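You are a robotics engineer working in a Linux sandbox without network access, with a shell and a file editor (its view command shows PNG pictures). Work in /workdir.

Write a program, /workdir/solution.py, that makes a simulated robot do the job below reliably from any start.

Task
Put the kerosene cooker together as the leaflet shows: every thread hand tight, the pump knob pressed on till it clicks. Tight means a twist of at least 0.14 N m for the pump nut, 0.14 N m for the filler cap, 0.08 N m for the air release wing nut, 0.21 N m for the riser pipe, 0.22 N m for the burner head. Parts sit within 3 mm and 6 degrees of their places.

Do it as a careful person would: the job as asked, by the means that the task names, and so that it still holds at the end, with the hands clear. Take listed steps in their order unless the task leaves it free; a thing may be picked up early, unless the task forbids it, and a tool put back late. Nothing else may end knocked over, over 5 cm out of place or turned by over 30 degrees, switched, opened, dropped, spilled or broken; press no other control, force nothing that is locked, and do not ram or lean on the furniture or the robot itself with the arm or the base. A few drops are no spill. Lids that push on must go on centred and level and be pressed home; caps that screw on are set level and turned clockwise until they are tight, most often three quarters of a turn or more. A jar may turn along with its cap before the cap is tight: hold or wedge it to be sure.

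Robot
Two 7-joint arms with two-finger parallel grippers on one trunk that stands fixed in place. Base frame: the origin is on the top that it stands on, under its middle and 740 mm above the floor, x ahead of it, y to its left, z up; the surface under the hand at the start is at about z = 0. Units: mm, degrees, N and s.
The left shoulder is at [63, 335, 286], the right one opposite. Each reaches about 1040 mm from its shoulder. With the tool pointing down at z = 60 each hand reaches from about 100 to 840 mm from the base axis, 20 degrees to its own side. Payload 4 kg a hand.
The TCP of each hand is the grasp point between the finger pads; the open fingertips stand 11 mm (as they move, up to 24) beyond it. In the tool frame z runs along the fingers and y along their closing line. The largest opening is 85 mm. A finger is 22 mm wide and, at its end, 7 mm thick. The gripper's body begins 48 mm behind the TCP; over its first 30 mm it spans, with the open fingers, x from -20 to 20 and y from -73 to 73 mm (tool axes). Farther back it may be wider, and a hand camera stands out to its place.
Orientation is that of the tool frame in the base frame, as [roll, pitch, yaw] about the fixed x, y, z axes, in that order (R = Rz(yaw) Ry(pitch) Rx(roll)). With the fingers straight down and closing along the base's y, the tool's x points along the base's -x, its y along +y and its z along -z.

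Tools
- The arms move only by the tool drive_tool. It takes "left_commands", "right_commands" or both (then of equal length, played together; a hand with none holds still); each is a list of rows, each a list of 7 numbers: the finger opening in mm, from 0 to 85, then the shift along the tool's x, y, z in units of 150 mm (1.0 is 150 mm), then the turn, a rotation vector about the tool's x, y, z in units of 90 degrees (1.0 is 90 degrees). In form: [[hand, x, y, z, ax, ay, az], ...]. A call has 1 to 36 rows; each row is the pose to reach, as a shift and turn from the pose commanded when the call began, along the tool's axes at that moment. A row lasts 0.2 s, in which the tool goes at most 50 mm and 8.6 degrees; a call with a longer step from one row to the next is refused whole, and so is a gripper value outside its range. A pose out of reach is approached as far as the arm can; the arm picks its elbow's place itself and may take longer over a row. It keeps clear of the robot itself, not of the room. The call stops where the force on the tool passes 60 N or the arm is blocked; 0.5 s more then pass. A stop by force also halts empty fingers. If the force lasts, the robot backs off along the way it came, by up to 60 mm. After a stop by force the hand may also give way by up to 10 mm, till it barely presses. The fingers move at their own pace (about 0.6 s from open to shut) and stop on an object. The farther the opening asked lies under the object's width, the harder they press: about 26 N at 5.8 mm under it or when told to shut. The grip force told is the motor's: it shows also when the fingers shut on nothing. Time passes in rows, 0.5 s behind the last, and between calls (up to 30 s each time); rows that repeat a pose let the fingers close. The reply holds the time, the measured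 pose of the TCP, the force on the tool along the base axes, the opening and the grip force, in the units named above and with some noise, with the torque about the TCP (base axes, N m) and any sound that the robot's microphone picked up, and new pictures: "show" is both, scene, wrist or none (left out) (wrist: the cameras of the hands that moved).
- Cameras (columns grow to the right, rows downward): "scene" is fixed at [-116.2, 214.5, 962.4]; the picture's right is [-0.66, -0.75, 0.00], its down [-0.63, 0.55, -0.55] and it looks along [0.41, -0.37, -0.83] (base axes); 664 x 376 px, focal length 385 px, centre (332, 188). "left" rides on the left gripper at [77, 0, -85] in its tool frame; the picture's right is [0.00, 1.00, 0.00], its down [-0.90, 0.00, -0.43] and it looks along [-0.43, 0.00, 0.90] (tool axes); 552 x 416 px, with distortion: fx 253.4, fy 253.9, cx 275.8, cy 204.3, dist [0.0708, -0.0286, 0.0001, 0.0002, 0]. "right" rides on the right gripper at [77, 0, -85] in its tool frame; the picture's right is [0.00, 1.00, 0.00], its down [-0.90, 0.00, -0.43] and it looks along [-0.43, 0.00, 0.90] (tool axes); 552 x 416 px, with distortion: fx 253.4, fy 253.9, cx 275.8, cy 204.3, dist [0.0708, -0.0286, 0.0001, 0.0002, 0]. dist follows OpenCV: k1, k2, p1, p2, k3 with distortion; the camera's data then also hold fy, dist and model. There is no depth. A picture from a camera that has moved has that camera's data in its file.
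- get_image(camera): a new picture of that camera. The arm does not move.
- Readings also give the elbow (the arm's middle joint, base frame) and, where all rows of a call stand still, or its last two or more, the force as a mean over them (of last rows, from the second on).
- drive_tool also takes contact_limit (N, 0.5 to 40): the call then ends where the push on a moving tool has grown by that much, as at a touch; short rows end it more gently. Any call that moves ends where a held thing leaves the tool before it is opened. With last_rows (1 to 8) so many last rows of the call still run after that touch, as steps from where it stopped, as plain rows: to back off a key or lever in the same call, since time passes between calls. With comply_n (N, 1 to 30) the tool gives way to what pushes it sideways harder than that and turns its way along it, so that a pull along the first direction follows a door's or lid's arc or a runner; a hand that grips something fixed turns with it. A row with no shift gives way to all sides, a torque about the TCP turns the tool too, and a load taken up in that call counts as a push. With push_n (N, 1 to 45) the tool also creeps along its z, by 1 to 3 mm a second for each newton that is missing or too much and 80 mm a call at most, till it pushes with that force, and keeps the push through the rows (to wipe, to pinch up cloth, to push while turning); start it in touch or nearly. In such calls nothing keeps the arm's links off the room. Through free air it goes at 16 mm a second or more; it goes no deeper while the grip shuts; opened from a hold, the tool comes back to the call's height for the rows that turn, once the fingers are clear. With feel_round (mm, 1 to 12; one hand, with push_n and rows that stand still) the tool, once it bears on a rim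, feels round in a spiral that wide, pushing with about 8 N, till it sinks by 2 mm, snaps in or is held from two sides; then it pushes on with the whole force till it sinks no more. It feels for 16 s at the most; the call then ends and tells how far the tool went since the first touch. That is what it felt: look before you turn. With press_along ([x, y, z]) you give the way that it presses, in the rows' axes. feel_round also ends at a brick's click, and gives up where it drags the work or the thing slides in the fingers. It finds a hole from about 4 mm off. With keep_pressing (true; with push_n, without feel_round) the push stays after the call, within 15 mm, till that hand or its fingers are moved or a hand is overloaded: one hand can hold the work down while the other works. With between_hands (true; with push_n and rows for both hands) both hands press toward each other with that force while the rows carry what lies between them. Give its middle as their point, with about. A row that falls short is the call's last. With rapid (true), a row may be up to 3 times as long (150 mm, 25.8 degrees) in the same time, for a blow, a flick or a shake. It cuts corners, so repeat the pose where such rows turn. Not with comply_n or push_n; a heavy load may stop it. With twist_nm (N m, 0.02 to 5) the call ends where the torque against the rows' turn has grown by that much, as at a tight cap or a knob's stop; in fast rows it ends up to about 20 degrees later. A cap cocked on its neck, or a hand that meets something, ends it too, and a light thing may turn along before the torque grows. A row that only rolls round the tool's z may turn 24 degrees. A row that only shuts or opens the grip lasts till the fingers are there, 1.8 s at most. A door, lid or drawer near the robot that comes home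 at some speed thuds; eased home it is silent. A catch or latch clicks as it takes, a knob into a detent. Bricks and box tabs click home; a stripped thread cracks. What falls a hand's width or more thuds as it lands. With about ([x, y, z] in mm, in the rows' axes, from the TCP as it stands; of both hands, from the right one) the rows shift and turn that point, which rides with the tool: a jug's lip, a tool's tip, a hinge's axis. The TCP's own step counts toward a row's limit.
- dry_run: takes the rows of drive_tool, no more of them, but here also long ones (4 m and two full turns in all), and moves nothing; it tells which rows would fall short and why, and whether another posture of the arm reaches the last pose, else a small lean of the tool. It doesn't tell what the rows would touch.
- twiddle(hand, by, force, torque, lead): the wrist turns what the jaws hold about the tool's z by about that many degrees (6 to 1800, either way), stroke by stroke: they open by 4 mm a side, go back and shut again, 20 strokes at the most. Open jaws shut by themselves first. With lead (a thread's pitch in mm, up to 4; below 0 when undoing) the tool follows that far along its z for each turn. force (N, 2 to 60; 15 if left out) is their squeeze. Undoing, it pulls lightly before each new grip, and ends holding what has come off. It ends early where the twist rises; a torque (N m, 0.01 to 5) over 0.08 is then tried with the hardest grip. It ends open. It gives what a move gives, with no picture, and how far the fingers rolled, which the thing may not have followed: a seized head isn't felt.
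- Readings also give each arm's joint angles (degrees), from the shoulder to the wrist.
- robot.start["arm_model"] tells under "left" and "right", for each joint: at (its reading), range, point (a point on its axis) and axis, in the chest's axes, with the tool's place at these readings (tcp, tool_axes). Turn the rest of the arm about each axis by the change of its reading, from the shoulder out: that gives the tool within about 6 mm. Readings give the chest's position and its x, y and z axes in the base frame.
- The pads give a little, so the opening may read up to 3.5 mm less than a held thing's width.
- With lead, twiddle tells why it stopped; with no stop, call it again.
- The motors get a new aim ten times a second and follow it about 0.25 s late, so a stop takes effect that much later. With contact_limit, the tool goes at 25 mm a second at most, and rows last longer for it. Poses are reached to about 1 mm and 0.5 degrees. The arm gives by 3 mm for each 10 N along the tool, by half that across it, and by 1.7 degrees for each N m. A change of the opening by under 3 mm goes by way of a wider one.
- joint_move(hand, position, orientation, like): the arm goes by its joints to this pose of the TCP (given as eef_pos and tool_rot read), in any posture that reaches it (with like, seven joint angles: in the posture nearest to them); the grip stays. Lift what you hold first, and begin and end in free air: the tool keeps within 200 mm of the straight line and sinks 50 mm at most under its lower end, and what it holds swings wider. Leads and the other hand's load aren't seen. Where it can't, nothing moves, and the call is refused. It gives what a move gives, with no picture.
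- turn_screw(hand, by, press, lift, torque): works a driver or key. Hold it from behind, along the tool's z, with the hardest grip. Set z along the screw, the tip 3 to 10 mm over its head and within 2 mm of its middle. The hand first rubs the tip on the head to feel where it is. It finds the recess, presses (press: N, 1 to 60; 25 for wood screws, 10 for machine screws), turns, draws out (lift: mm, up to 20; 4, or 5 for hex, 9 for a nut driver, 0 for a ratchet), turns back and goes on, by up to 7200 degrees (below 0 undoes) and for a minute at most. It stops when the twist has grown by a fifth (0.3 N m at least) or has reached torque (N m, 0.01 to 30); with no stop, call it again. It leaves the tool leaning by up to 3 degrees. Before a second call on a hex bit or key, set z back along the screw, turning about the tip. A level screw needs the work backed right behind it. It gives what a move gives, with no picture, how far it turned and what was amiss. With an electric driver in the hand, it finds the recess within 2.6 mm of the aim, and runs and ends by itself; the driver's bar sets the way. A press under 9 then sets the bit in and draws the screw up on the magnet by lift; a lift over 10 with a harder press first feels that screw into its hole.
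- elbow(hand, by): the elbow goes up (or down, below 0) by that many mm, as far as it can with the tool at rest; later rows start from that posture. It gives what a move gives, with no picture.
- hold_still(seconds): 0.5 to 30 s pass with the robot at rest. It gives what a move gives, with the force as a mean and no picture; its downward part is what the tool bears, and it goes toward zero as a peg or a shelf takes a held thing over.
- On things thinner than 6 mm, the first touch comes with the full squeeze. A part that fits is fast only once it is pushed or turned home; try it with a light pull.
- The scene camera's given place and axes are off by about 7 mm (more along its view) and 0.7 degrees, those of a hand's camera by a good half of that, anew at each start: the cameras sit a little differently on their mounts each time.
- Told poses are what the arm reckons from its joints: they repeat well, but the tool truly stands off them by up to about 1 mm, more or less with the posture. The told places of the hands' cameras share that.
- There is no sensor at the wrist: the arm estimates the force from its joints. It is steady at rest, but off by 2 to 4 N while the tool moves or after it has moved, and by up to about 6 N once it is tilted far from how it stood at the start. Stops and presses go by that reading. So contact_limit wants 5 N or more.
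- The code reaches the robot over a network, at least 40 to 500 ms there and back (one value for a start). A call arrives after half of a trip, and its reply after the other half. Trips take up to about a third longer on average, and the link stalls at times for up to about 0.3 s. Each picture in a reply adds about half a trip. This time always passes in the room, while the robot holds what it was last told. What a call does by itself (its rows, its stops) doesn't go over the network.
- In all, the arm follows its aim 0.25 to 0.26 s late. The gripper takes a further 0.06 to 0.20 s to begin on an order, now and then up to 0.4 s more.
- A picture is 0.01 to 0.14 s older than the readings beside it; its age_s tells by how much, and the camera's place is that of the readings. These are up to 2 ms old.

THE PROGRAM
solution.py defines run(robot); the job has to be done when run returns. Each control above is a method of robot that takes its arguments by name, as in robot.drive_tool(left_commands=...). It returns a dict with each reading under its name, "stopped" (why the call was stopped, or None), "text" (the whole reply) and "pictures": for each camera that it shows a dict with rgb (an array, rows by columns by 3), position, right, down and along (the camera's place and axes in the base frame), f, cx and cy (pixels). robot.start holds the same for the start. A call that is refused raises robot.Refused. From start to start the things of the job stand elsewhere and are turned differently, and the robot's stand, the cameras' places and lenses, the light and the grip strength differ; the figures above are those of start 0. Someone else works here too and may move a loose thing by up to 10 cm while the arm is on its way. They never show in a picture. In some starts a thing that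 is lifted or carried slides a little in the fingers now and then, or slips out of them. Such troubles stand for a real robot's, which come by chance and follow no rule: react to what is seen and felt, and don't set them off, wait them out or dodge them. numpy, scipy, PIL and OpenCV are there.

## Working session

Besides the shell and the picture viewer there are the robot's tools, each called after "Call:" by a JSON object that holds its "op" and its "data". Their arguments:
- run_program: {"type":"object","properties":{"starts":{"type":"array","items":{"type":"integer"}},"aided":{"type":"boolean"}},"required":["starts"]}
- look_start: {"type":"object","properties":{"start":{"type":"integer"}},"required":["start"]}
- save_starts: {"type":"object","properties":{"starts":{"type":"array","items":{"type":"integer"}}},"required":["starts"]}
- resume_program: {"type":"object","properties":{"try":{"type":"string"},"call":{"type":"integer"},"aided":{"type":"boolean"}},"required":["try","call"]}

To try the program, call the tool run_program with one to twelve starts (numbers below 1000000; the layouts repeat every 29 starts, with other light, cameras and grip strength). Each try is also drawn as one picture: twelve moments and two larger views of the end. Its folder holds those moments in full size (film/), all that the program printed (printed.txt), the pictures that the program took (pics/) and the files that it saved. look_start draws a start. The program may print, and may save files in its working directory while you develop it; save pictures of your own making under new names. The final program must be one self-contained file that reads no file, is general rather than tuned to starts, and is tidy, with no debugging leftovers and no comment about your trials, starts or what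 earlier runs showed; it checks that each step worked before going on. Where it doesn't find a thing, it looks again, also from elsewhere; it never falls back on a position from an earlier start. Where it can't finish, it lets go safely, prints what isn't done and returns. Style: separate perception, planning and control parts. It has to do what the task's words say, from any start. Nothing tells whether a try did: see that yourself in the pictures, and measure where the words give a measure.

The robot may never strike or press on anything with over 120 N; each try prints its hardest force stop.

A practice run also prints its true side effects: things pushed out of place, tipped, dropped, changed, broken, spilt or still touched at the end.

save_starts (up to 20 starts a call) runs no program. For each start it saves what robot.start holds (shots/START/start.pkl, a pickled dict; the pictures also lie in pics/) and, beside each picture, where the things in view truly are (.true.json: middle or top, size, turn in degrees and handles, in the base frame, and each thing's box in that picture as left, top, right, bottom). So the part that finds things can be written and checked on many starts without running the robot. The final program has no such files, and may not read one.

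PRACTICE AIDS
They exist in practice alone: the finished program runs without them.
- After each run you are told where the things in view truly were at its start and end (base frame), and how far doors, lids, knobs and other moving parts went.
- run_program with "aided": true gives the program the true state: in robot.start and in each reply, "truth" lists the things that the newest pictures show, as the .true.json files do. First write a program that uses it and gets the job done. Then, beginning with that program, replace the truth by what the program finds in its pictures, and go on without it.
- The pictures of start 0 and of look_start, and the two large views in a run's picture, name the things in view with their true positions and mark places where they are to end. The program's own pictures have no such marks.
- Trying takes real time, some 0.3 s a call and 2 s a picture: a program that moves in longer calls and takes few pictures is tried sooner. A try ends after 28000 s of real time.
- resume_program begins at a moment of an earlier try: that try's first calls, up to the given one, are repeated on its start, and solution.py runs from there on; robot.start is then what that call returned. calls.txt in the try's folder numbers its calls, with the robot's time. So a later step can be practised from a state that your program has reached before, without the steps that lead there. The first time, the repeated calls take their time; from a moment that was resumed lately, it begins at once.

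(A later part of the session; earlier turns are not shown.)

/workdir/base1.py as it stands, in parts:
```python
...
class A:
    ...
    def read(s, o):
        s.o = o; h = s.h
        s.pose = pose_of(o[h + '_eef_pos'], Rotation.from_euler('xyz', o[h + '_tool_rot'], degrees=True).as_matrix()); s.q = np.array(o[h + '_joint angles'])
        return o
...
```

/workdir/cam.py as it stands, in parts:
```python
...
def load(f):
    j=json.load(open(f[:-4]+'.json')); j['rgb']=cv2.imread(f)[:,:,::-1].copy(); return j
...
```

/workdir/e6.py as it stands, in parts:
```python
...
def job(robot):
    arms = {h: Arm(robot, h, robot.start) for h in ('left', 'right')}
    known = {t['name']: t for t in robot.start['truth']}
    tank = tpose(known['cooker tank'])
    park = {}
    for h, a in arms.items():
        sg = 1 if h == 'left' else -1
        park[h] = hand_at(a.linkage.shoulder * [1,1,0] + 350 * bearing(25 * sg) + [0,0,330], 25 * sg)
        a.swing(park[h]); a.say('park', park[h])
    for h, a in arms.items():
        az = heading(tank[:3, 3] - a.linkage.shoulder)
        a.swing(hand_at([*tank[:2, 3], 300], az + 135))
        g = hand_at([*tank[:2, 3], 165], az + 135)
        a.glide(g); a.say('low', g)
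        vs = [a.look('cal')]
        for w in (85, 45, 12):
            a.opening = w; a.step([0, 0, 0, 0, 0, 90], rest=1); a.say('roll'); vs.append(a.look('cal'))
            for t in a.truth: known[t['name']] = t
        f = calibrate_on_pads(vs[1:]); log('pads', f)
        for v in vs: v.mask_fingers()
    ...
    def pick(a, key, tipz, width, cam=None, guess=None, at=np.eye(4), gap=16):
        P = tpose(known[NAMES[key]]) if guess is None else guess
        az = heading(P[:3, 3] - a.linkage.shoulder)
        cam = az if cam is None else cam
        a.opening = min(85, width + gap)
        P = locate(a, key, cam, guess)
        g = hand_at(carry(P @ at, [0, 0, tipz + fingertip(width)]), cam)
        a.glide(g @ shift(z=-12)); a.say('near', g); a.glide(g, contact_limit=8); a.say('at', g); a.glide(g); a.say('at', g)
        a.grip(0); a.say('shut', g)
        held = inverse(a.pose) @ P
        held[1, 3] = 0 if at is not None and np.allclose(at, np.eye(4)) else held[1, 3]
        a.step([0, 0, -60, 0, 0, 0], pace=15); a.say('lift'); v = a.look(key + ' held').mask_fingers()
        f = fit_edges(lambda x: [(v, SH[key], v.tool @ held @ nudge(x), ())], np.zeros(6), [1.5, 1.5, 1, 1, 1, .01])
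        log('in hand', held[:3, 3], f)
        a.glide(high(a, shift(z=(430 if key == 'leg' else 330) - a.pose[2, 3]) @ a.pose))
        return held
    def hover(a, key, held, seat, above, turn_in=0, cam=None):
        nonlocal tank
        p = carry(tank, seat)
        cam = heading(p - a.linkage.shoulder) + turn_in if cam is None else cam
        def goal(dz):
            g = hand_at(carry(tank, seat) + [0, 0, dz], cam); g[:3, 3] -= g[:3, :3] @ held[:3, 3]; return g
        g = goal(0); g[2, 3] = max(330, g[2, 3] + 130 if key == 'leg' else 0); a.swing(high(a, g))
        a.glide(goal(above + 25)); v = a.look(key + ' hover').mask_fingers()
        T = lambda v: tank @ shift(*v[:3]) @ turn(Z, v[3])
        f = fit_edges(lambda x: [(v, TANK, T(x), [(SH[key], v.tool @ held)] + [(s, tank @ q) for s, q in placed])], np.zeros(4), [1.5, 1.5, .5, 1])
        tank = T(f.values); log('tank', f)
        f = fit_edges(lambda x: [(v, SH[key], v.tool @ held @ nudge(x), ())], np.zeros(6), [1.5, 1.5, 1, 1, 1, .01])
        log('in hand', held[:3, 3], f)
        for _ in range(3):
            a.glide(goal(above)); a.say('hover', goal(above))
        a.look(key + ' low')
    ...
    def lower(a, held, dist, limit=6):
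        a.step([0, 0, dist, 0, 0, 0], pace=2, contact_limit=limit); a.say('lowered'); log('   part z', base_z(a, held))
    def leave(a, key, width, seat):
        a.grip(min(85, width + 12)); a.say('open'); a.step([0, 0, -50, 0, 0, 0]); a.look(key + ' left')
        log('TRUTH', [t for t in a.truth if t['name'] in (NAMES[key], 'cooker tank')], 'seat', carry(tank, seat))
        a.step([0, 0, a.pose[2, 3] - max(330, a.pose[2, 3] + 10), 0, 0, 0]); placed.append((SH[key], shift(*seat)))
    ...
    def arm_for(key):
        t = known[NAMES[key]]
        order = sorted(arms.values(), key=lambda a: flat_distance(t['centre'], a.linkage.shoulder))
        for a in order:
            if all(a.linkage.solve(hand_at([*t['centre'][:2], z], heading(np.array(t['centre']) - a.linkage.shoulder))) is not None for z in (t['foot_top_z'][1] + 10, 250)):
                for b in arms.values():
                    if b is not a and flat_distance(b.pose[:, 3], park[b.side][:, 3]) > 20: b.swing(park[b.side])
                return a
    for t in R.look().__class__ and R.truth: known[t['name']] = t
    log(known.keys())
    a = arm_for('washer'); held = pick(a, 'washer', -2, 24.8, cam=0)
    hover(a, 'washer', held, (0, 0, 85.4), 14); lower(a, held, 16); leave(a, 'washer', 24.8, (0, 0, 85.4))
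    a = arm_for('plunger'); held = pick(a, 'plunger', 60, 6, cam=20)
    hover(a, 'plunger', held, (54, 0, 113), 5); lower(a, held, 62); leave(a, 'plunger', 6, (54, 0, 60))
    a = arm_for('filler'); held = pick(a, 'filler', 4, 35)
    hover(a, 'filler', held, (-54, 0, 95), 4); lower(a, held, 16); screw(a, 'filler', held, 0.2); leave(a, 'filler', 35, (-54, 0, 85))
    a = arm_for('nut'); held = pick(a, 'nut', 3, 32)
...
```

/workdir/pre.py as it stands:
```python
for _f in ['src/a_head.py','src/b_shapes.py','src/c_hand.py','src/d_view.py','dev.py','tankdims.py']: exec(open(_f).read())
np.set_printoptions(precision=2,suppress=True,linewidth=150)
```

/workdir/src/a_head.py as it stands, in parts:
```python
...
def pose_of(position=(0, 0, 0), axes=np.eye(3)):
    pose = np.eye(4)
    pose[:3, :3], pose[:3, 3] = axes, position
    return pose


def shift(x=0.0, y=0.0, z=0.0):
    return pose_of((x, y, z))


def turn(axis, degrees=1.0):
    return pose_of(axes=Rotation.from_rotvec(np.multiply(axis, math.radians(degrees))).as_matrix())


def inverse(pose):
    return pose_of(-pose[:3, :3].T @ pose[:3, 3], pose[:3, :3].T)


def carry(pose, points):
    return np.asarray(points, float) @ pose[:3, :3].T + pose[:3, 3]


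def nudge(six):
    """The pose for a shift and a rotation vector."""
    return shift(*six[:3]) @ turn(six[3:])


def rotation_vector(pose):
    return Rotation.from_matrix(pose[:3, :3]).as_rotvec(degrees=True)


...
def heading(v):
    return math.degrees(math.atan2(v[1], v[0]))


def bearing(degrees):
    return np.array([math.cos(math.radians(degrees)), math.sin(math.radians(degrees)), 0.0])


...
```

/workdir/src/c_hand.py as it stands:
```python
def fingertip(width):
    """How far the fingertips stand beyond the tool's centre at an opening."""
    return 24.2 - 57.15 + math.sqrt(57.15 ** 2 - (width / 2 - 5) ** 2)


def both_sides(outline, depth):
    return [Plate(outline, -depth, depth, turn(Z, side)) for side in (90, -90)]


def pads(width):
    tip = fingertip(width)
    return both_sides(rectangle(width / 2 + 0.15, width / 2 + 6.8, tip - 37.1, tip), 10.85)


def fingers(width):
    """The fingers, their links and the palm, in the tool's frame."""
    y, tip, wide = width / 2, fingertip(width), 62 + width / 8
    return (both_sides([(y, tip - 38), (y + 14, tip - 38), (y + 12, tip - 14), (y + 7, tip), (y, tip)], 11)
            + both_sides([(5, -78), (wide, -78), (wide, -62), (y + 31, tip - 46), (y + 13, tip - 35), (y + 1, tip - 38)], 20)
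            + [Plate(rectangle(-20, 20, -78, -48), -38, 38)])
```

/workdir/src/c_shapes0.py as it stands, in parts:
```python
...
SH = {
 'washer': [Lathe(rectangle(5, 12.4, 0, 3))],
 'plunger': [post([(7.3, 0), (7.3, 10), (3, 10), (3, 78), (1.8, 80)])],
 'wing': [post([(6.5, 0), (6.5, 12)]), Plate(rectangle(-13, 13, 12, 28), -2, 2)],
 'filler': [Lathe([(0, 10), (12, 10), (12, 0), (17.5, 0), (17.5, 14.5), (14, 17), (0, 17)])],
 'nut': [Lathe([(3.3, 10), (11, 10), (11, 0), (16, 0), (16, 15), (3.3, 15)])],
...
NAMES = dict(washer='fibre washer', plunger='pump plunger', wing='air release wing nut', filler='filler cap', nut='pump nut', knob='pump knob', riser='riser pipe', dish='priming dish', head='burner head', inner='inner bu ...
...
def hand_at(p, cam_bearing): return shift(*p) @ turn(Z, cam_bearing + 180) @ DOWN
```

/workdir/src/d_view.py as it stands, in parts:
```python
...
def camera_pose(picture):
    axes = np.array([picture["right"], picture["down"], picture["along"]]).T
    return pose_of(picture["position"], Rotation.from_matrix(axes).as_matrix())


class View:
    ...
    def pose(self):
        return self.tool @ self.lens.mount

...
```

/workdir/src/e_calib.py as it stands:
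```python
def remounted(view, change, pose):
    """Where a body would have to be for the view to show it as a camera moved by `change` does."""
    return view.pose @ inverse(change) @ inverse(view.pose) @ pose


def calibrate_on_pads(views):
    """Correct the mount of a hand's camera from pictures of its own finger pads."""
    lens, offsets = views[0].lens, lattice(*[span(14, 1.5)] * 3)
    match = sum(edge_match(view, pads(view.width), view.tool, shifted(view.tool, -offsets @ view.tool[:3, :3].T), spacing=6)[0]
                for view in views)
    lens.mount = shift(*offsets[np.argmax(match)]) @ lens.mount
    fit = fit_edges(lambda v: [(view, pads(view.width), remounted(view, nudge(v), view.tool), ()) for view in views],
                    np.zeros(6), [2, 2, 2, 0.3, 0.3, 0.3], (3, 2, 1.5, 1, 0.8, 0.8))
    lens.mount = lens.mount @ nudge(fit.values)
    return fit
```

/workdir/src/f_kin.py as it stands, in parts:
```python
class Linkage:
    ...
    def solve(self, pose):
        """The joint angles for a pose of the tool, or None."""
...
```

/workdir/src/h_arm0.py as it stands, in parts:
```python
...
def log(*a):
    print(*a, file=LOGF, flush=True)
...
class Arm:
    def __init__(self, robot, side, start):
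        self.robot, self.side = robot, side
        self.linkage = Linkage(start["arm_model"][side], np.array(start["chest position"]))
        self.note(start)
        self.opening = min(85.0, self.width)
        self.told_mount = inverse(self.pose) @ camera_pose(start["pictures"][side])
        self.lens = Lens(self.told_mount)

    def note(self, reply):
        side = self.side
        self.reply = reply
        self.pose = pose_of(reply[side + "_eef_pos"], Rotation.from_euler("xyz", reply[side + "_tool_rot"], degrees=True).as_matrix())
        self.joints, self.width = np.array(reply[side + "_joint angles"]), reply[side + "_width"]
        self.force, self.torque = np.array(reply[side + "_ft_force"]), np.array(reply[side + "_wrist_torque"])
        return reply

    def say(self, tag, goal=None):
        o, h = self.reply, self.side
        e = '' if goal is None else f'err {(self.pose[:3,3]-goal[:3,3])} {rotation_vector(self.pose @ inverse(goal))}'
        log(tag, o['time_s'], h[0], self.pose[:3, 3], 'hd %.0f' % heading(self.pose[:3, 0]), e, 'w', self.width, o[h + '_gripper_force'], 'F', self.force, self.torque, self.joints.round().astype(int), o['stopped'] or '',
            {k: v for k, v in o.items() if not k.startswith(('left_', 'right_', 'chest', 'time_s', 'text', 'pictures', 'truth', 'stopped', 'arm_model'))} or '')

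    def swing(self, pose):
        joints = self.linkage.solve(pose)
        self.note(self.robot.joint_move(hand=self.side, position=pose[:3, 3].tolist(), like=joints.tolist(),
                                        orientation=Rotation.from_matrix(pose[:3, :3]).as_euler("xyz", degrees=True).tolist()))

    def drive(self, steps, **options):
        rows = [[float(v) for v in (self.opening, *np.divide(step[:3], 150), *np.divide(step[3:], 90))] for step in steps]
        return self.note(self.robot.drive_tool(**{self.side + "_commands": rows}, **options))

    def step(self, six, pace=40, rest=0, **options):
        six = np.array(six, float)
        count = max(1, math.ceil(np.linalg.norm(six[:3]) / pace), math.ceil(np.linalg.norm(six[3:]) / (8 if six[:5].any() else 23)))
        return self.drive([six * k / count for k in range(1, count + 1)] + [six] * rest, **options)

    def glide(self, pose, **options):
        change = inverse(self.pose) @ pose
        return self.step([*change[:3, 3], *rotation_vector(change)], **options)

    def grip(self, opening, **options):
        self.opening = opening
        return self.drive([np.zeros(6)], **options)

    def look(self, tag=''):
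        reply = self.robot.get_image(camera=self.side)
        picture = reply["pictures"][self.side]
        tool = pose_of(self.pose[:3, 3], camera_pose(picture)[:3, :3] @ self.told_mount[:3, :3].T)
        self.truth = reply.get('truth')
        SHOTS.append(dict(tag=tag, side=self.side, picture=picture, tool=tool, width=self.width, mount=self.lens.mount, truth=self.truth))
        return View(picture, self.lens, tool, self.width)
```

```bash
cd /workdir; grep -n '^above\|^near\|^at ' runs/009_start14/log.txt | sed 's/{"[lr].*//' | sed -n '13,16p;23,26p' | cut -c1-420; grep '^hover' runs/009_start14/log.txt | cut -c1-110 | head -12
```

```text
113:above 273.0 r [150.  -68.   54.8] hd 71 err [ 0.  -1.  -0.2] [ 0.32 -0.    0.2 ] w 47.5 0.0 F [-0.6  0.   0.3] [ 0.05 -0.12 -0.04] [ 74  26   5 137  -8  17   8]  
115:above 280.3 r [ 95.9 -93.1  54.7] hd 71 err [-0.1 -0.1 -0.3] [0.25 0.12 0.2 ] w 47.5 0.2 F [ 1.3 -1.1  0.9] [0.15 0.16 0.08] [ 80  24  -1 144   2  12 -11]  
117:above 287.6 r [ 84.  -99.1  55.7] hd 71 err [ 0.  -0.1  0.7] [ 0.   0.  -0.4] w 47.5 0.1 F [ 0.7 -0.5  1. ] [ 0.14 -0.03  0.11] [ 84  23   0 145  -1  12 -12]  
119:near 290.9 r [ 83.4 -98.   36.9] hd 71 err [-0.13  0.27 11.03] [ 0.  -0.   0.2] w 47.5 0.1 F [ 0.4 -0.3 -0.4] [-0.01 -0.01  0.14] [ 69  30 -20 145  54  12 -68]  
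201:above 460.8 l [  63.9 -204.6  261.1] hd -90 err [ -0.1   9.4 158.1] [-0.    0.2  -0.02] w 44.0 0.0 F [0.2 0.6 0.7] [-0.02  0.01 -0.13] [88 33 -2 70  1 77 -1]  {'left hand out of reach, approached as far as the arm can': 'row 1 (row 1: the arm would meet the other arm; short by 40.0 mm and 0.0 degrees)', "left joints allow a turn about the tool's z of": [70.0, -70.0]}
203:near 462.0 l [  63.9 -204.6  261.1] hd -90 err [  0.41   9.97 234.59] [-0.    0.2  -0.02] w 44.0 0.0 F [0.3 0.5 0.6] [ 0.    0.02 -0.16] [88 33 -2 70  1 77 -1]  {'left hand out of reach, approached as far as the arm can': 'row 1 (row 1: the arm would meet the other arm; short by 37.0 mm and 0.0 degrees)', "left joints allow a turn about the tool's z of": [70.0, -70.0]}
204:at 462.9 l [  63.9 -204.6  261.1] hd -90 err [  0.41   9.97 234.59] [-0.    0.2  -0.02] w 44.0 0.1 F [0.3 0.5 0.6] [ 0.01  0.02 -0.13] [88 33 -2 70  1 77 -1]  {'left hand out of reach, approached as far as the arm can': 'row 1 (row 1: the arm would meet the other arm; short by 39.0 mm and 0.0 degrees)', "left joints allow a turn about the tool's z of": [70.0, -70.0]}
205:at 463.8 l [  63.9 -204.5  261.1] hd -90 err [  0.41  10.07 234.59] [-0.    0.2  -0.02] w 44.0 0.1 F [0.3 0.5 0.7] [-0.01  0.05 -0.14] [88 33 -2 70  1 77 -1]  {'left hand out of reach, approached as far as the arm can': 'row 1 (row 1: the arm would meet the other arm; short by 39.0 mm and 0.0 degrees)', "left joints allow a turn about the tool's z of": [70.0, -70.0]}
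hover 93.1 l [390.  -61.4 122.4] hd -50 err [-0.25 -0.06 -0.11] [ 0.06 -0.08 -0.16] w 24.8 25.2 F [ 0.4 -0.4  
hover 94.0 l [389.8 -61.3 122.1] hd -50 err [-0.45  0.04 -0.41] [-0.26  0.31 -0.26] w 24.8 24.9 F [-0.2 -0.1  
hover 95.0 l [389.9 -61.3 122. ] hd -50 err [-0.35  0.04 -0.51] [ 0.06 -0.08  0.34] w 24.8 25.0 F [0.2 0.1 1.1
hover 125.9 l [412.2 -11.  203.9] hd -44 err [0.74 0.31 1.17] [-0.14 -0.14  0.17] w 5.7 23.1 F [ 0.7 -0.3  0.4
hover 126.8 l [411.2 -11.5 202.4] hd -44 err [-0.26 -0.19 -0.33] [0.35 0.22 0.17] w 5.7 23.5 F [0.7 0.7 1.7] [
hover 127.8 l [411.2 -11.5 202.2] hd -44 err [-0.26 -0.19 -0.53] [-0.14 -0.14 -0.33] w 5.7 23.7 F [1.  0.4 1.4
hover 163.4 r [ 368.2 -109.3  125.6] hd 36 err [0.77 0.52 0.07] [0.08 0.06 0.23] w 34.3 25.5 F [ 0.  -0.4 -0.6
hover 164.3 r [ 367.4 -110.1  125.3] hd 35 err [-0.03 -0.28 -0.23] [-0.33 -0.23 -0.27] w 34.3 25.1 F [-0.6 -0.
hover 165.2 r [ 367.3 -109.8  125.3] hd 36 err [-0.13  0.02 -0.23] [0.08 0.06 0.23] w 34.3 24.7 F [-1.1 -1.1 -
hover 307.7 r [410.1 -12.7 178.7] hd 42 err [-0.27 -0.78 -0.29] [ 0.15  0.13 -0.06] w 31.6 25.0 F [-0.5 -1.1  
hover 308.6 r [410.4 -12.2 178.7] hd 42 err [ 0.03 -0.28 -0.29] [0.01 0.28 0.24] w 31.6 25.1 F [-1.  -0.6 -0.4
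hover 309.5 r [409.8 -11.5 179. ] hd 42 err [-0.57  0.42  0.01] [-0.16 -0.28 -0.16] w 31.6 24.4 F [-0.1 -1.5 -
```

View /workdir/runs/009_start14/film.png

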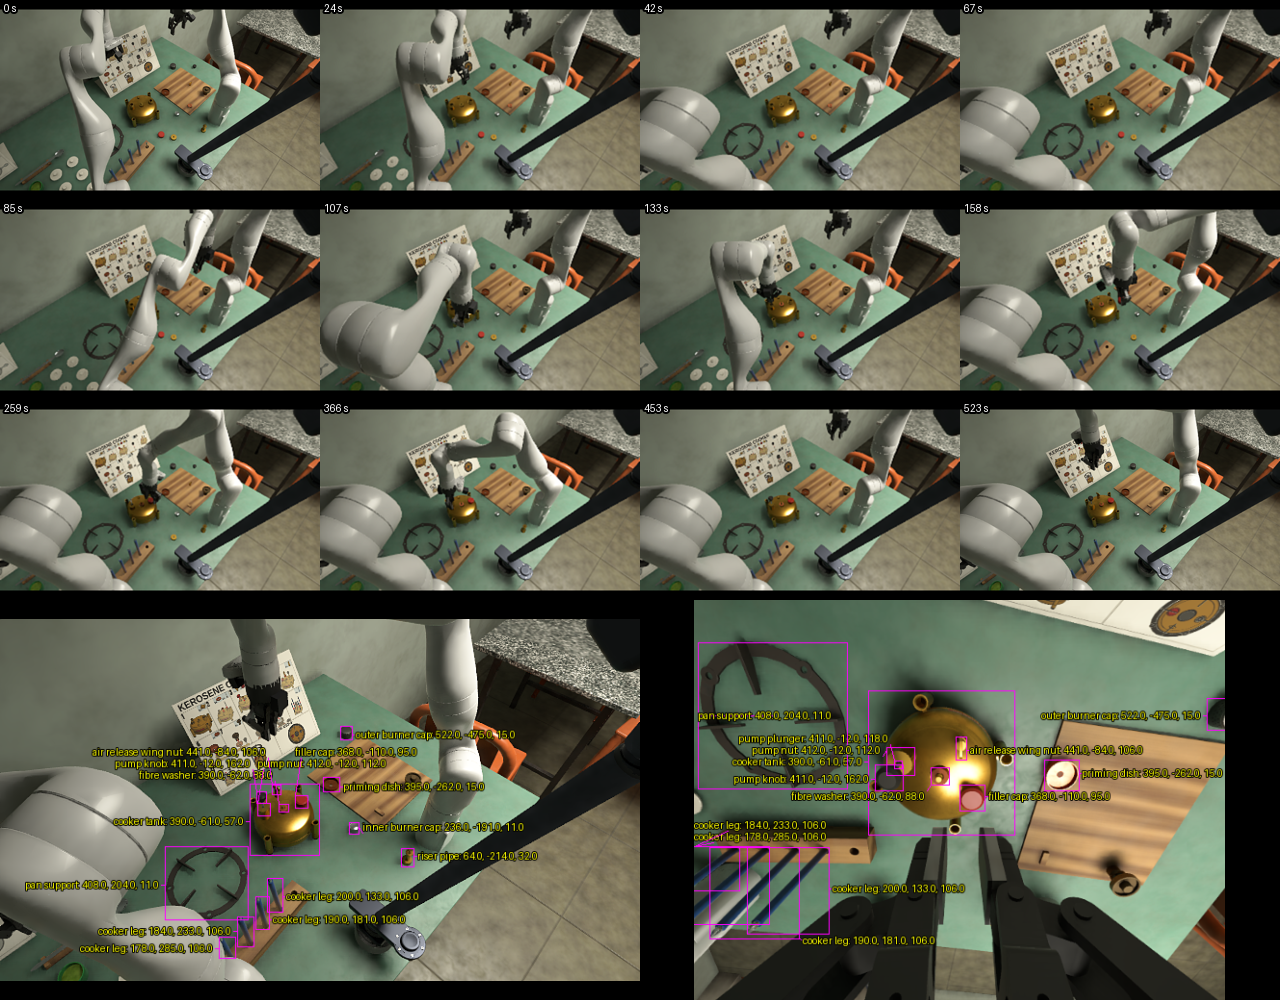

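```bash
cd /workdir; cat > t8.py <<'E'
exec(open('pre.py').read())
S=pickle.load(open('runs/009_start14/shots.pkl','rb'))
CAM=pose_of((77,0,-85),Rotation.from_matrix(np.array([[0,1,0],[-0.9025,0,-0.4307],[-0.4307,0,0.9025]]).T).as_matrix())
for h in ('left','right'):
    d=np.array([camera_pose(s['picture'])[:3,3]-carry(s['tool'],CAM[:3,3]) for s in S if s['side']==h]); print(h,d.mean(0),d.std(0),np.abs(d-d.mean(0)).max(0))
    print(d[:6])
for st in (0,1,2,3,14):
    s=pickle.load(open(f'shots/{st}/start.pkl','rb'))
    for h in ('left','right'):
        T=pose_of(s[h+'_eef_pos'],Rotation.from_euler('xyz',s[h+'_tool_rot'],degrees=True).as_matrix()); M=inverse(T)@camera_pose(s['pictures'][h]); print(st,h,M[:3,3],rotation_vector(inverse(CAM)@M))
print([ (i,s['tag']) for i,s in enumerate(S)])
E
python t8.py
```

```text
left [ 0.03 -0.67 -1.19] [0.24 0.32 0.25] [0.75 0.83 0.52]
[[-0.02 -0.93 -1.33]
 [ 0.25 -1.26 -0.74]
 [ 0.13 -0.83 -1.02]
 [ 0.54 -0.76 -0.72]
 [ 0.01 -0.77 -1.49]
 [-0.01 -0.49 -1.67]]
right [-1.11 -0.11 -0.11] [0.23 0.3  0.33] [0.64 0.55 0.74]
[[-0.61 -0.11  0.11]
 [-0.96 -0.42 -0.09]
 [-1.03  0.06 -0.36]
 [-1.05  0.01 -0.36]
 [-1.27 -0.07 -0.43]
 [-1.1  -0.55  0.59]]
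0 left [ 77.1   -0.57 -84.1 ] [0.01 0.03 0.05]
0 right [ 77.5   1.  -84.8] [-0.03  0.04 -0.02]
1 left [ 76.   -0.2 -83.9] [ 0.1  -0.11  0.04]
1 right [ 78.4   -1.26 -84.4 ] [ 0.14 -0.05  0.03]
2 left [ 76.6   0.8 -83.5] [ 0.01 -0.05  0.1 ]
2 right [ 75.3  -0.4 -84.9] [ 0.02 -0.06  0.06]
3 left [ 76.1   0.5 -83.9] [0.02 0.07 0.07]
3 right [ 76.6   -1.35 -84.97] [-0.    0.11  0.01]
14 left [ 76.5  -0.4 -84. ] [ 0.01 -0.07  0.  ]
14 right [ 77.65  -0.16 -84.84] [ 0.04 -0.06 -0.07]
[(0, 'cal'), (1, 'cal'), (2, 'cal'), (3, 'cal'), (4, 'cal'), (5, 'cal'), (6, 'cal'), (7, 'cal'), (8, ''), (9, 'washer'), (10, 'washer'), (11, 'washer held'), (12, 'washer hover'), (13, 'washer low'), (14, 'washer left'), (15, 'plunger'), (16, 'plunger'), (17, 'plunger held'), (18, 'plunger hover'), (19, 'plunger low'), (20, 'plunger left'), (21, 'filler'), (22, 'filler'), (23, 'filler held'), (24, 'filler hover'), (25, 'filler low'), (26, 'filler screwed'), (27, 'filler screwed'), (28, 'filler left'), (29, 'nut'), (30, 'nut'), (31, 'nut'), (32, 'nut'), (33, 'nut'), (34, 'nut'), (35, 'nut held'), (36, 'nut hover'), (37, 'nut low'), (38, 'nut screwed'), (39, 'nut screwed'), (40, 'nut left'), (41, 'knob'), (42, 'knob'), (43, 'knob held'), (44, 'knob hover'), (45, 'knob low'), (46, 'knob left'), (47, 'riser'), (48, 'riser'), (49, 'riser held'), (50, 'riser hover'), (51, 'riser low'), (52, 'riser screwed'), (53, 'riser left'), (54, 'wing'), (55, 'wing'), (56, 'wing held'), (57, 'wing hover'), (58, 'wing low'), (59, 'wing left')]
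```

```bash
cd /workdir; python - <<'E'
s=open('src/h_arm0.py').read()
s=s.replace('''        reply = self.robot.get_image(camera=self.side)
''','''        reply = self.drive([np.zeros(6)], show="wrist")
''')
s=s.replace('''        self.told_mount = inverse(self.pose) @ camera_pose(start["pictures"][side])
''','''        self.told_mount = inverse(self.pose) @ camera_pose(start["pictures"][side])
        self.aim = self.pose
''')
s=s.replace('''as_euler("xyz", degrees=True).tolist()))
''','''as_euler("xyz", degrees=True).tolist()))
        self.aim = pose
''')
s=s.replace('''        return self.note(self.robot.drive_tool(**{self.side + "_commands": rows}, **options))
''','''        reply = self.note(self.robot.drive_tool(**{self.side + "_commands": rows}, **options))
        self.aim = self.aim @ nudge(steps[-1])
        if reply['stopped'] or any('out of reach' in k for k in reply): self.aim = self.pose
        return reply
''')
s=s.replace("change = inverse(self.pose) @ pose","change = inverse(self.aim) @ pose")
s=s.replace("'stopped', 'arm_model'))","'stopped', 'arm_model', 'left joints', 'right joints'))").replace("o['stopped'] or ''","(o['stopped'] or '')[:60]")
open('src/h_arm0.py','w').write(s)
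s=open('e6.py').read()
a=s.index("    for h, a in arms.items():\n        sg"); b=s.index("    L, R =")
s=s[:a]+'''    for h, a in arms.items():
        sg = 1 if h == 'left' else -1
        park[h] = hand_at(a.linkage.shoulder * [1,1,0] + 350 * bearing(25 * sg) + [0,0,330], 25 * sg)
        a.lens.mount = [s['mount'] for s in old if s['side'] == h][-1]; a.note(robot.start); a.aim = a.pose; a.opening = a.width
    tank = shift(389.6, -60.8, 0) @ turn(Z, 66)
    known['burner head'] = dict(centre=[270, -515, 34], foot_top_z=[8, 60], yaw=0)
'''+s[b:s.index("    for t in R.look()")]
s=s.replace("    arms = {h: Arm(robot, h, robot.start)","    start = pickle.load(open('/workdir/shots/14/start.pkl', 'rb')); old = pickle.load(open('/workdir/runs/009_start14/shots.pkl', 'rb'))\n    arms = {h: Arm(robot, h, start)")
s=s.replace("known = {t['name']: t for t in robot.start['truth']}","known = {t['name']: t for s in old for t in s['truth']}")
s=s.replace("log('TRUTH', [t for t in a.truth if t['name'] in (NAMES[key], 'cooker tank')], 'seat', carry(tank, seat))","log('TRUTH', [(t['centre'], t['foot_top_z'], t['yaw'], t['tilt']) for t in a.truth if t['name'] in (NAMES[key], 'cooker tank')], 'seat', carry(tank, seat))")
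s=s.replace("        for _ in range(3):\n            a.glide(goal(above)); a.say('hover', goal(above))","        a.glide(goal(above)); a.say('hover', goal(above))")
s=s.replace("a.glide(g @ shift(z=-12)); a.say('near', g); a.glide(g, contact_limit=8); a.say('at', g); a.glide(g); a.say('at', g)","a.glide(g @ shift(z=-12)); a.glide(g, contact_limit=8); a.say('at', g)")
s+='''
    def tr(a, n):
        a.look(n + ' turning'); return [(t['yaw'], t['foot_top_z'][0], t['tilt']) for N in (NAMES[n], 'cooker tank') for t in a.truth if t['name'] == N]
    def creep(a, n, count, deg):
        out = []
        for k in range(count):
            a.drive([[0, 0, 0, 0, 0, deg]] * 2); ts = [a.torque[2]]; heard = a.reply.get('heard', '')
            if k % 2: t = tr(a, n); out.append(f"{heading(a.pose[:3, 0]):.0f}:{ts[0]},{a.torque[2]} {heard} {t[0][0] if t else ''}/{t[-1][0] if t else ''}")
            else: out.append(f'{ts[0]} {heard}')
        log(n, ' | '.join(out)); a.say('crept')
    def strokes(a, n, sweep, pitch, gap, count, twist=0.12):
        base = a.aim.copy(); total = 0
        for k in range(count):
            a.step([0, 0, pitch * sweep / 360, 0, 0, sweep], twist_nm=twist)
            done = (heading(base[:3, 0]) - heading(a.pose[:3, 0]) + 10) % 360 - 10; total += done
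            log(n, 'stroke', k, round(total), a.pose[:3, 3], a.width, a.force, a.torque[2], a.reply.get('heard', ''), (a.reply['stopped'] or '')[:50])
            if a.reply['stopped']: break
            a.grip(gap); a.step([0, 0, 0, 0, 0, -sweep - 4]); a.step([0, 0, 0, 0, 0, 4]); a.grip(0)
        log(tr(a, n))
    for k in range(5):
        R.note(robot.hold_still(seconds=0.5)); log(R.pose[:3, 3], robot.get_image(camera='right')['pictures']['right']['position'], R.torque[2])
    a = R; a.opening = 34
    g = hand_at([440.6, -83.6, 129.6], 8)
    a.swing(shift(z=120) @ g); a.glide(g); a.step([0, 0, 0, 0, 0, -94]); a.step([0, 0, 0, 0, 0, -90]); a.step([0, 0, 0, 0, 0, 4]); a.grip(0)
    strokes(a, 'wing', 180, 1.0, 34, 18); creep(a, 'wing', 14, 3)
    a.grip(34); a.step([0, 0, -200, 0, 0, 0]); a.swing(park['right'])
    placed += [(SH['knob'], shift(54, 0, 149)), (SH['nut'], shift(54, 0, 104)), (SH['filler'], shift(-54, 0, 86))]
    a = L; held = pick(a, 'riser', 5, 27.5, cam=30)
    hover(a, 'riser', held, (0, 0, 93.7), 4, cam=66 - 180 + 40); lower(a, held, 14)
    strokes(a, 'riser', 80, 1.5, 33, 30); creep(a, 'riser', 10, 3); leave(a, 'riser', 27.5, (0, 0, 88.4))
    a.swing(park['left'])
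    a = R; held = pick(a, 'dish', 2, 52)
    hover(a, 'dish', held, (0, 0, 151.4), 5, cam=66); lower(a, held, 22); leave(a, 'dish', 52, (0, 0, 139.4))
'''
open('e8.py','w').write(s)
E
cat src/a_head.py src/b_shapes.py src/c_hand.py src/c_shapes0.py src/d_view.py src/e_calib.py src/f_kin.py src/h_arm0.py e8.py > solution.py; python -c "exec(open('solution.py').read())"; rm -f log.txt
```

```text
(no output)
```

Call:
{"op": "resume_program", "data": {"try": "009_start14", "call": 221, "aided": true}}

```text
start 14: the program ran to its end; ended at 1059 s after 306 calls; force stops 0; side effects: none; picture: runs/011_start14/film.png
truly, at the start (base frame, mm): cooker tank middle [390.0, -60.0, 57.0], turned 66.0 degrees; pump plunger middle [202.0, 78.0, 46.0], turned -83.0 degrees; fibre washer middle [219.0, -287.0, 18.0], turned -90.0 degrees; priming dish middle [395.0, -262.0, 15.0], turned -166.0 degrees; inner burner cap middle [236.0, -191.0, 11.0], turned 133.0 degrees; outer burner cap middle [522.0, -475.0, 15.0], turned 24.0 degrees; cooker leg middle [178.0, 285.0, 106.0], turned -83.0 degrees; cooker leg middle [184.0, 233.0, 106.0], turned -83.0 degrees; cooker leg middle [190.0, 181.0, 106.0], turned -83.0 degrees; cooker leg middle [196.0, 130.0, 106.0], turned -83.0 degrees; pan support middle [408.0, 204.0, 11.0], turned 12.0 degrees; pump nut middle [150.0, -67.0, 8.0], turned 18.0 degrees; pump knob middle [413.0, -582.0, 13.0], turned 50.0 degrees; filler cap middle [210.0, -32.0, 9.0], turned 163.0 degrees; air release wing nut middle [325.0, -422.0, 22.0], turned 87.0 degrees; riser pipe middle [64.0, -214.0, 32.0], turned 47.0 degrees
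truly, at the end (base frame, mm): cooker tank middle [388.0, -61.0, 57.0], turned 64.0 degrees; fibre washer middle [388.0, -62.0, 88.0], turned -142.0 degrees; priming dish middle [388.0, -62.0, 96.0], turned -111.0 degrees; inner burner cap middle [236.0, -191.0, 11.0], turned 133.0 degrees; outer burner cap middle [522.0, -475.0, 15.0], turned 24.0 degrees; cooker leg middle [178.0, 285.0, 106.0], turned -83.0 degrees; cooker leg middle [184.0, 233.0, 106.0], turned -83.0 degrees; cooker leg middle [190.0, 181.0, 106.0], turned -83.0 degrees; cooker leg middle [200.0, 133.0, 106.0], turned -85.0 degrees; pan support middle [408.0, 204.0, 11.0], turned 12.0 degrees; pump nut middle [412.0, -13.0, 112.0], turned -7.0 degrees; pump knob middle [412.0, -13.0, 162.0], turned 125.0 degrees; filler cap middle [364.0, -110.0, 95.0], turned 139.0 degrees; air release wing nut middle [438.0, -86.0, 100.0], turned -150.0 degrees; riser pipe middle [64.0, -214.0, 32.0], turned 47.0 degrees; burner head middle [210.0, -432.0, 34.0], turned 90.0 degrees
```

```bash
cd /workdir; sed 's/array//g; s/Fit(values=//; s/spread=.*//' runs/011_start14/log.txt | cut -c1-330 | awk '!/^riser stroke/ || ++n<3'
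```

```text
[440.2 -83.9 329.6] [515.  -73.  414.8] -0.07
[440.2 -83.9 329.7] [515.  -73.  414.9] -0.07
[440.2 -83.9 329.7] [515.  -73.  414.9] -0.07
[440.2 -83.9 329.7] [515.  -73.  414.9] -0.09
[440.2 -83.9 329.7] [515.  -73.  414.9] -0.04
wing stroke 0 180 [441.3 -83.5 129.1] 4.1 [ 3.9  1.6 -1.6] -0.01  
wing stroke 1 360 [440.9 -83.3 128.8] 4.1 [-1.1 -0.7  0. ] -0.1  
wing stroke 2 540 [441.5 -83.7 128.1] 4.1 [ 1.4  1.3 -0.5] -0.03  
wing stroke 3 720 [441.1 -83.6 127.5] 4.1 [ 0.6  1.2 -0.1] 0.0  
wing stroke 4 900 [441.1 -83.8 126.5] 4.1 [-0.5 -1.4  0.5] -0.1  
wing stroke 5 1081 [441.  -83.6 126.3] 4.1 [ 1.7 -0.5  0.9] 0.03  
wing stroke 6 1261 [441.4 -83.7 126.4] 4.1 [ 1.8 -1.  -0.4] -0.06  
wing stroke 7 1441 [440.9 -83.6 125.1] 4.1 [-0.6 -1.6 -0.3] 0.0  
wing stroke 8 1621 [441.6 -83.7 124.9] 4.1 [ 3.3 -1.  -1. ] -0.04  
wing stroke 9 1802 [441.3 -83.8 124.6] 4.1 [ 1.8 -1.4 -0.7] -0.05  
wing stroke 10 1982 [441.6 -83.7 123.7] 4.1 [ 4.1 -0.5  0.4] -0.01  
wing stroke 11 2139 [441.  -83.8 123.8] 4.3 [-0.7 -2.   1.4] 0.23  stopped in row 21 (right hand): the torque grew by
[(-148.0, 86.0, 0), (66.0, 0.0, 0)]
wing 0.4  | 26:0.34,0.32  -148.0/66.0 | 0.59  | 20:0.52,0.51  -148.0/66.0 | 0.61  | 14:0.53,0.52  -148.0/66.0 | 0.45  | 8:0.51,0.4  -149.0/65.0 | 0.59  | 2:0.58,0.56  -149.0/65.0 | 0.52  | -4:0.55,0.52  -149.0/65.0 | 0.44  | -10:0.44,0.39  -150.0/64.0
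crept 709.1 r [442.7 -85.4 123.9] hd -10  w 17.3 24.6 F [ 2.8 -3.7 -0.9] [-0.03 -0.25  0.39] [ -5  51 -67  99  52  67 -88]  
above 728.2 l [  61.7 -215.6  286.5] hd 30 err [ -2.3  -1.6 183.5] [ 0.14 -0.04  0.1 ] w 44.0 0.0 F [-0.5  0.  -0.4] [ 0.17 -0.23 -0.04] [  90   34    0   63    0   83 -120]  {'left hand out of reach, approached as far as the arm can': 'row 1 (row 1: the arm would meet the other arm; short by 35.0 mm and 0.0 degrees)'}
locate riser ([-0.31, -1.42,  0.01, -0.  ]), support=0.7098718521380227, count=164, 
at 731.2 l [  61.7 -215.5  286.5] hd 30 err [ -1.99  -0.08 257.96] [ 0.14 -0.04  0.1 ] w 44.0 0.0 F [-0.4  0.1 -0.6] [ 0.17 -0.21 -0.05] [  90   34    0   63    0   83 -120]  {'left hand out of reach, approached as far as the arm can': 'row 1 (row 1: the arm would meet the other arm; short by 37.0 mm and 0.0 degrees)'}
shut 732.5 l [  61.7 -215.5  286.5] hd 30 err [ -1.99  -0.08 257.96] [ 0.14 -0.04  0.1 ] w 0.0 20.3 F [-0.4  0.  -0.6] [ 0.17 -0.23 -0.05] [  90   34    0   63    0   83 -120]  
lift 734.0 l [  61.8 -215.3  345.8] hd 30  w 0.0 19.9 F [-0.1 -1.1 -0.7] [ 0.2  -0.07 -0.2 ] [  90   34    0   53    0   94 -120]  
in hand [  1.26   0.   286.49] ([ 0.33, -0.11, -0.05,  0.16,  0.24, -0.  ]), support=0.255828409741392, count=82, 
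tank ([-1.02,  2.32,  0.21, -2.09]), support=0.6705012493825427, count=380, 
in hand [  1.26   0.   286.49] ([-0.06, -0.13,  0.  ,  0.09,  0.01,  0.  ]), support=0.2107473288481414, count=82, 
hover 747.4 l [386.3 -59.2 384.3] hd -74 err [-0.42  0.38 -0.1 ] [-0.06  0.19  0.  ] w 0.0 20.3 F [-0.3 -1.4 -0.3] [ 0.35 -0.07 -0.05] [48 28 -3 56  1 97 23]  
lowered 750.5 l [386.8 -59.2 370.5] hd -74  w 0.0 20.3 F [ 0.3 -0.8  0.8] [ 0.25 -0.01 -0.01] [48 28 -3 58  1 94 23]  
   part z 84.01113492745668
riser stroke 0 80 [386.1 -59.5 370.3] 0.0 [ 0.2 -0.2 -0.7] -0.04  
riser stroke 1 160 [387.  -58.9 370. ] 0.0 [-0.6  0.1 -0.5] 0.02  
[(47.0, 0.0, 0), (64.0, 0.0, 0)]
riser -0.05  | -80:-0.13,-0.11  47.0/64.0 | -0.08  | -86:-0.04,-0.02  47.0/64.0 | -0.05  | -92:-0.12,-0.15  47.0/64.0 | -0.07  | -98:-0.05,-0.06  47.0/64.0 | -0.05  | -104:-0.11,-0.11  47.0/64.0
crept 1017.5 l [386.3 -59.7 361.6] hd -104  w 0.0 20.0 F [-1.  -0.2  0.2] [ 0.03 -0.16 -0.11] [ 83  40  76  62 -40 103  82]  
open 1018.9 l [386.3 -59.7 361.6] hd -104  w 40.0 0.0 F [-1.2 -0.2  0.1] [ 0.06 -0.2  -0.14] [ 83  40  76  62 -40 103  82]  
TRUTH [([388.0, -61.0, 57.0], [0.0, 113.0], 64.0, 0), ([64.0, -214.0, 32.0], [0.0, 63.0], 47.0, 0)] seat [387.07 -60.79  88.61]
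above 1033.9 r [ 395.  -261.3   60. ] hd 12 err [ 0.   0.7 -1. ] [-0.1  -0.02  0.04] w 68.3 0.1 F [ 0.7 -0.7 -0.2] [ 0.03 -0.01  0.1 ] [ 10  29  -1 125   2  26  -2]  
locate dish ([ 0.01,  0.5 , -0.06, -0.  ]), support=0.7055452713714337, count=697, 
at 1037.2 r [ 394.8 -261.7   29.8] hd 11 err [-0.21 -0.2  -0.35] [-0.08 -0.12  0.04] w 68.3 0.0 F [-0.8 -0.1 -1.4] [-0.04 -0.07  0.1 ] [ 11  34  -1 126   2  20  -2]  
shut 1039.0 r [ 394.7 -261.7   29.9] hd 11 err [-0.31 -0.2  -0.25] [-0.08 -0.12  0.04] w 52.1 24.6 F [-1.5  0.6 -0.3] [-0.1  -0.12  0.07] [ 11  34  -1 126   2  20  -2]  
lift 1040.6 r [ 395.  -261.    90.4] hd 11  w 52.1 24.7 F [ 0.   0.  -2.1] [-0.11 -0.02 -0.08] [ 10  25  -2 124   1  31  -1]  
in hand [ 0.31  0.   21.96] ([ 0.41, -0.17, -0.13, -0.1 , -0.47,  0.  ]), support=0.630801294077113, count=354, 
tank ([ 0.12, -0.57, -0.12, -0.23]), support=0.5390751310725753, count=447, 
in hand [ 0.31  0.   21.96] ([ 0.21, -0.14,  0.  ,  0.05, -0.5 ,  0.  ]), support=0.640354046168533, count=353, 
hover 1049.7 r [387.4 -60.9 178.4] hd 66 err [-0.11  0.31 -0.04] [ 0.  -0.  -0.2] w 52.1 25.3 F [-0.6 -0.5 -0.7] [ 0.08 -0.08  0.  ] [ 38  24  -1 102   1  54  26]  
lowered 1053.6 r [387.3 -61.3 156.4] hd 66  w 52.1 25.1 F [ 0.  -0.9 -0.5] [ 0.11 -0.1   0.08] [ 38  26  -1 104   1  51  26]  
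   part z 134.44313755155997
open 1054.9 r [387.4 -61.3 156.7] hd 66  w 64.0 0.0 F [ 0.5 -1.1  0.5] [0.19 0.   0.05] [ 38  26  -1 104   1  51  26]  
TRUTH [([388.0, -61.0, 57.0], [0.0, 113.0], 64.0, 0), ([388.0, -62.0, 96.0], [89.0, 102.0], -111.0, 0)] seat [387.64 -60.93 139.48]
```

```bash
cd /workdir; cat > e9.py <<'E'
def run(robot):
    arms = {h: Arm(robot, h, robot.start) for h in ('left', 'right')}
    L, R = arms['left'], arms['right']
    def dry(a, poses):
        rows = []
        for P in poses:
            c = inverse(a.aim) @ P; rows.append([float(v) for v in (a.opening, *(c[:3, 3] / 150), *(rotation_vector(c) / 90))])
        try: return robot.dry_run(**{a.side + '_commands': rows})
        except robot.Refused as e: return dict(text='REFUSED ' + str(e))
    def lean(p, az, tilt, side):
        return shift(*p) @ turn(Z, az) @ turn(Y, tilt) @ hand_at([0, 0, 0], 0 if side > 0 else 170)
    L.swing(hand_at(L.linkage.shoulder * [1,1,0] + 350 * bearing(25) + [0,0,330], 25))
    R.opening = 50; R.grip(50)
    s = R.linkage.shoulder * [1, 1, 0]
    first = True
    for side in (1, -1):
        R.swing(lean(s + 300 * bearing(-20) + [0, 0, 200], -20, 25, side))
        for r in (70, 85, 100, 120, 150, 180, 210, 240):
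            out = []
            for tilt in (0, 10, 20, 30, 40, 50, 60):
                g = lean(s + r * bearing(-20) + [0, 0, 8], -20, tilt, side) @ shift(z=-22)
                o = dry(R, [g @ shift(z=-80), g]); t = o['text']
                if first or (r, tilt) in ((100, 30), (240, 0)): log(repr(o)[:700]); first = False
                ik = R.linkage.solve(g) is not None
                out.append(f"{tilt}:{'I' if ik else '-'}" + ('ok' if 'short' not in t else 'self' if 'meet' in t or 'itself' in t else 'no'))
            log('R', side, r, ' '.join(out))
    for az, dist in ((-25, 350), (-90, 350), (-25, 600), (-150, 350)):
        R.swing(hand_at(s + dist * bearing(az) + [0, 0, 330], az)) if az > -100 else None
        if az < -100: break
        for cam in (0, -70):
            L.swing(hand_at([300, 0, 300], cam))
            for b in (90, 45, 10):
                out = []
                for r in (110, 130, 150, 170, 190, 210, 240):
                    p = s + r * bearing(b); g = hand_at([p[0], p[1], 30], cam)
                    t = dry(L, [shift(z=220) @ g, g])['text']
                    out.append(f"{r}:{'I' if L.linkage.solve(g) is not None else '-'}" + ('ok' if 'short' not in t else 'self' if 'meet' in t or 'itself' in t else 'no'))
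                log('L park', az, dist, 'cam', cam, 'bearing', b, ' '.join(out))
        L.swing(hand_at(L.linkage.shoulder * [1,1,0] + 350 * bearing(25) + [0,0,330], 25))
E
cat src/a_head.py src/b_shapes.py src/c_hand.py src/c_shapes0.py src/d_view.py src/e_calib.py src/f_kin.py src/h_arm0.py e9.py > solution.py
```

```text
(no output)
```

Call:
{"op": "run_program", "data": {"starts": [14], "aided": true}}

```text
start 14: the program crashed; ended at 29 s after 59 calls; force stops 0; side effects: none; picture: runs/012_start14/film.png
truly, at the start (base frame, mm): cooker tank middle [390.0, -60.0, 57.0], turned 66.0 degrees; pump plunger middle [202.0, 78.0, 46.0], turned -83.0 degrees; fibre washer middle [219.0, -287.0, 18.0], turned -90.0 degrees; priming dish middle [395.0, -262.0, 15.0], turned -166.0 degrees; inner burner cap middle [236.0, -191.0, 11.0], turned 133.0 degrees; outer burner cap middle [522.0, -475.0, 15.0], turned 24.0 degrees; cooker leg middle [178.0, 285.0, 106.0], turned -83.0 degrees; cooker leg middle [184.0, 233.0, 106.0], turned -83.0 degrees; cooker leg middle [190.0, 181.0, 106.0], turned -83.0 degrees; cooker leg middle [196.0, 130.0, 106.0], turned -83.0 degrees; pan support middle [408.0, 204.0, 11.0], turned 12.0 degrees; pump nut middle [150.0, -67.0, 8.0], turned 18.0 degrees; pump knob middle [413.0, -582.0, 13.0], turned 50.0 degrees; filler cap middle [210.0, -32.0, 9.0], turned 163.0 degrees; air release wing nut middle [325.0, -422.0, 22.0], turned 87.0 degrees; riser pipe middle [64.0, -214.0, 32.0], turned 47.0 degrees
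truly, at the end (base frame, mm): cooker tank middle [390.0, -60.0, 57.0], turned 66.0 degrees; pump plunger middle [202.0, 78.0, 46.0], turned -83.0 degrees; fibre washer middle [219.0, -287.0, 18.0], turned -90.0 degrees; priming dish middle [395.0, -262.0, 15.0], turned -166.0 degrees; inner burner cap middle [236.0, -191.0, 11.0], turned 133.0 degrees; outer burner cap middle [522.0, -475.0, 15.0], turned 24.0 degrees; cooker leg middle [178.0, 285.0, 106.0], turned -83.0 degrees; cooker leg middle [184.0, 233.0, 106.0], turned -83.0 degrees; cooker leg middle [190.0, 181.0, 106.0], turned -83.0 degrees; cooker leg middle [196.0, 130.0, 106.0], turned -83.0 degrees; pan support middle [408.0, 204.0, 11.0], turned 12.0 degrees; pump nut middle [150.0, -67.0, 8.0], turned 18.0 degrees; pump knob middle [413.0, -582.0, 13.0], turned 50.0 degrees; filler cap middle [210.0, -32.0, 9.0], turned 163.0 degrees; air release wing nut middle [325.0, -422.0, 22.0], turned 87.0 degrees; riser pipe middle [64.0, -214.0, 32.0], turned 47.0 degrees
Traceback (most recent call last):
  File "solution.py", line 590, in run
    R.swing(lean(s + 300 * bearing(-20) + [0, 0, 200], -20, 25, side))
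    ~~~~~~~^^^^^^^^^^^^^^^^^^^^^^^^^^^^^^^^^^^^^^^^^^^^^^^^^^^^^^^^^^^
  File "solution.py", line 541, in swing
    self.note(self.robot.joint_move(hand=self.side, position=pose[:3, 3].tolist(), like=joints.tolist(),
                                                                                        ^^^^^^^^^^^^^
AttributeError: 'NoneType' object has no attribute 'tolist'
```

```bash
cd /workdir; cat runs/012_start14/log.txt
```

```text
{'stopped': None, 'text': 'right hand would fall short: row 1, 2 (row 1: joint 4 at its end (1 is at the shoulder); short by 73.0 mm and 7.0 degrees; no clear posture reaches the last pose from here)', 'right hand would fall short': 'row 1, 2 (row 1: joint 4 at its end (1 is at the shoulder); short by 73.0 mm and 7.0 degrees; no clear posture reaches the last pose from here)', 'truth': [{'name': 'cooker tank', 'centre': [390.0, -60.0, 57.0], 'size': [170.0, 170.0, 113.0], 'yaw': 66.0, 'tilt': 0, 'foot_top_z': [0.0, 113.0]}, {'name': 'pump plunger', 'centre': [202.0, 78.0, 46.0], 'size': [15.0, 15.0, 80.0], 'yaw': -83.0, 'tilt': 0, 'foot_top_z': [6.0, 86.0]}, {'name': 'fibre washer', 'centre'
R 1 70 0:-no 10:-no 20:-no 30:-ok 40:Iok 50:Iok 60:Iok
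R 1 85 0:-no 10:-no 20:-no 30:-ok 40:Iok 50:Iok 60:Iok
{'stopped': None, 'text': 'every row is in reach', 'every row is in reach': '', 'truth': [{'name': 'cooker tank', 'centre': [390.0, -60.0, 57.0], 'size': [170.0, 170.0, 113.0], 'yaw': 66.0, 'tilt': 0, 'foot_top_z': [0.0, 113.0]}, {'name': 'pump plunger', 'centre': [202.0, 78.0, 46.0], 'size': [15.0, 15.0, 80.0], 'yaw': -83.0, 'tilt': 0, 'foot_top_z': [6.0, 86.0]}, {'name': 'fibre washer', 'centre': [219.0, -287.0, 18.0], 'size': [25.0, 24.0, 3.0], 'yaw': -90.0, 'tilt': 0, 'foot_top_z': [16.0, 19.0]}, {'name': 'priming dish', 'centre': [395.0, -262.0, 15.0], 'size': [52.0, 52.0, 13.0], 'yaw': -166.0, 'tilt': 0, 'foot_top_z': [8.0, 21.0]}, {'name': 'inner burner cap', 'centre': [236.0, -191.0,
R 1 100 0:-no 10:-no 20:-no 30:-ok 40:Iok 50:Iok 60:Iok
R 1 120 0:-no 10:-no 20:-ok 30:Iok 40:Iok 50:Iok 60:Iok
R 1 150 0:-no 10:-no 20:-ok 30:Iok 40:Iok 50:Iok 60:Iok
R 1 180 0:-no 10:-ok 20:Iok 30:Iok 40:Iok 50:Iok 60:Iok
R 1 210 0:-no 10:Iok 20:Iok 30:Iok 40:Iok 50:Iok 60:Iok
{'stopped': None, 'text': 'every row is in reach', 'every row is in reach': '', 'truth': [{'name': 'cooker tank', 'centre': [390.0, -60.0, 57.0], 'size': [170.0, 170.0, 113.0], 'yaw': 66.0, 'tilt': 0, 'foot_top_z': [0.0, 113.0]}, {'name': 'pump plunger', 'centre': [202.0, 78.0, 46.0], 'size': [15.0, 15.0, 80.0], 'yaw': -83.0, 'tilt': 0, 'foot_top_z': [6.0, 86.0]}, {'name': 'fibre washer', 'centre': [219.0, -287.0, 18.0], 'size': [25.0, 24.0, 3.0], 'yaw': -90.0, 'tilt': 0, 'foot_top_z': [16.0, 19.0]}, {'name': 'priming dish', 'centre': [395.0, -262.0, 15.0], 'size': [52.0, 52.0, 13.0], 'yaw': -166.0, 'tilt': 0, 'foot_top_z': [8.0, 21.0]}, {'name': 'inner burner cap', 'centre': [236.0, -191.0,
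R 1 240 0:-ok 10:Iok 20:Iok 30:Iok 40:Iok 50:Iok 60:Iok
```

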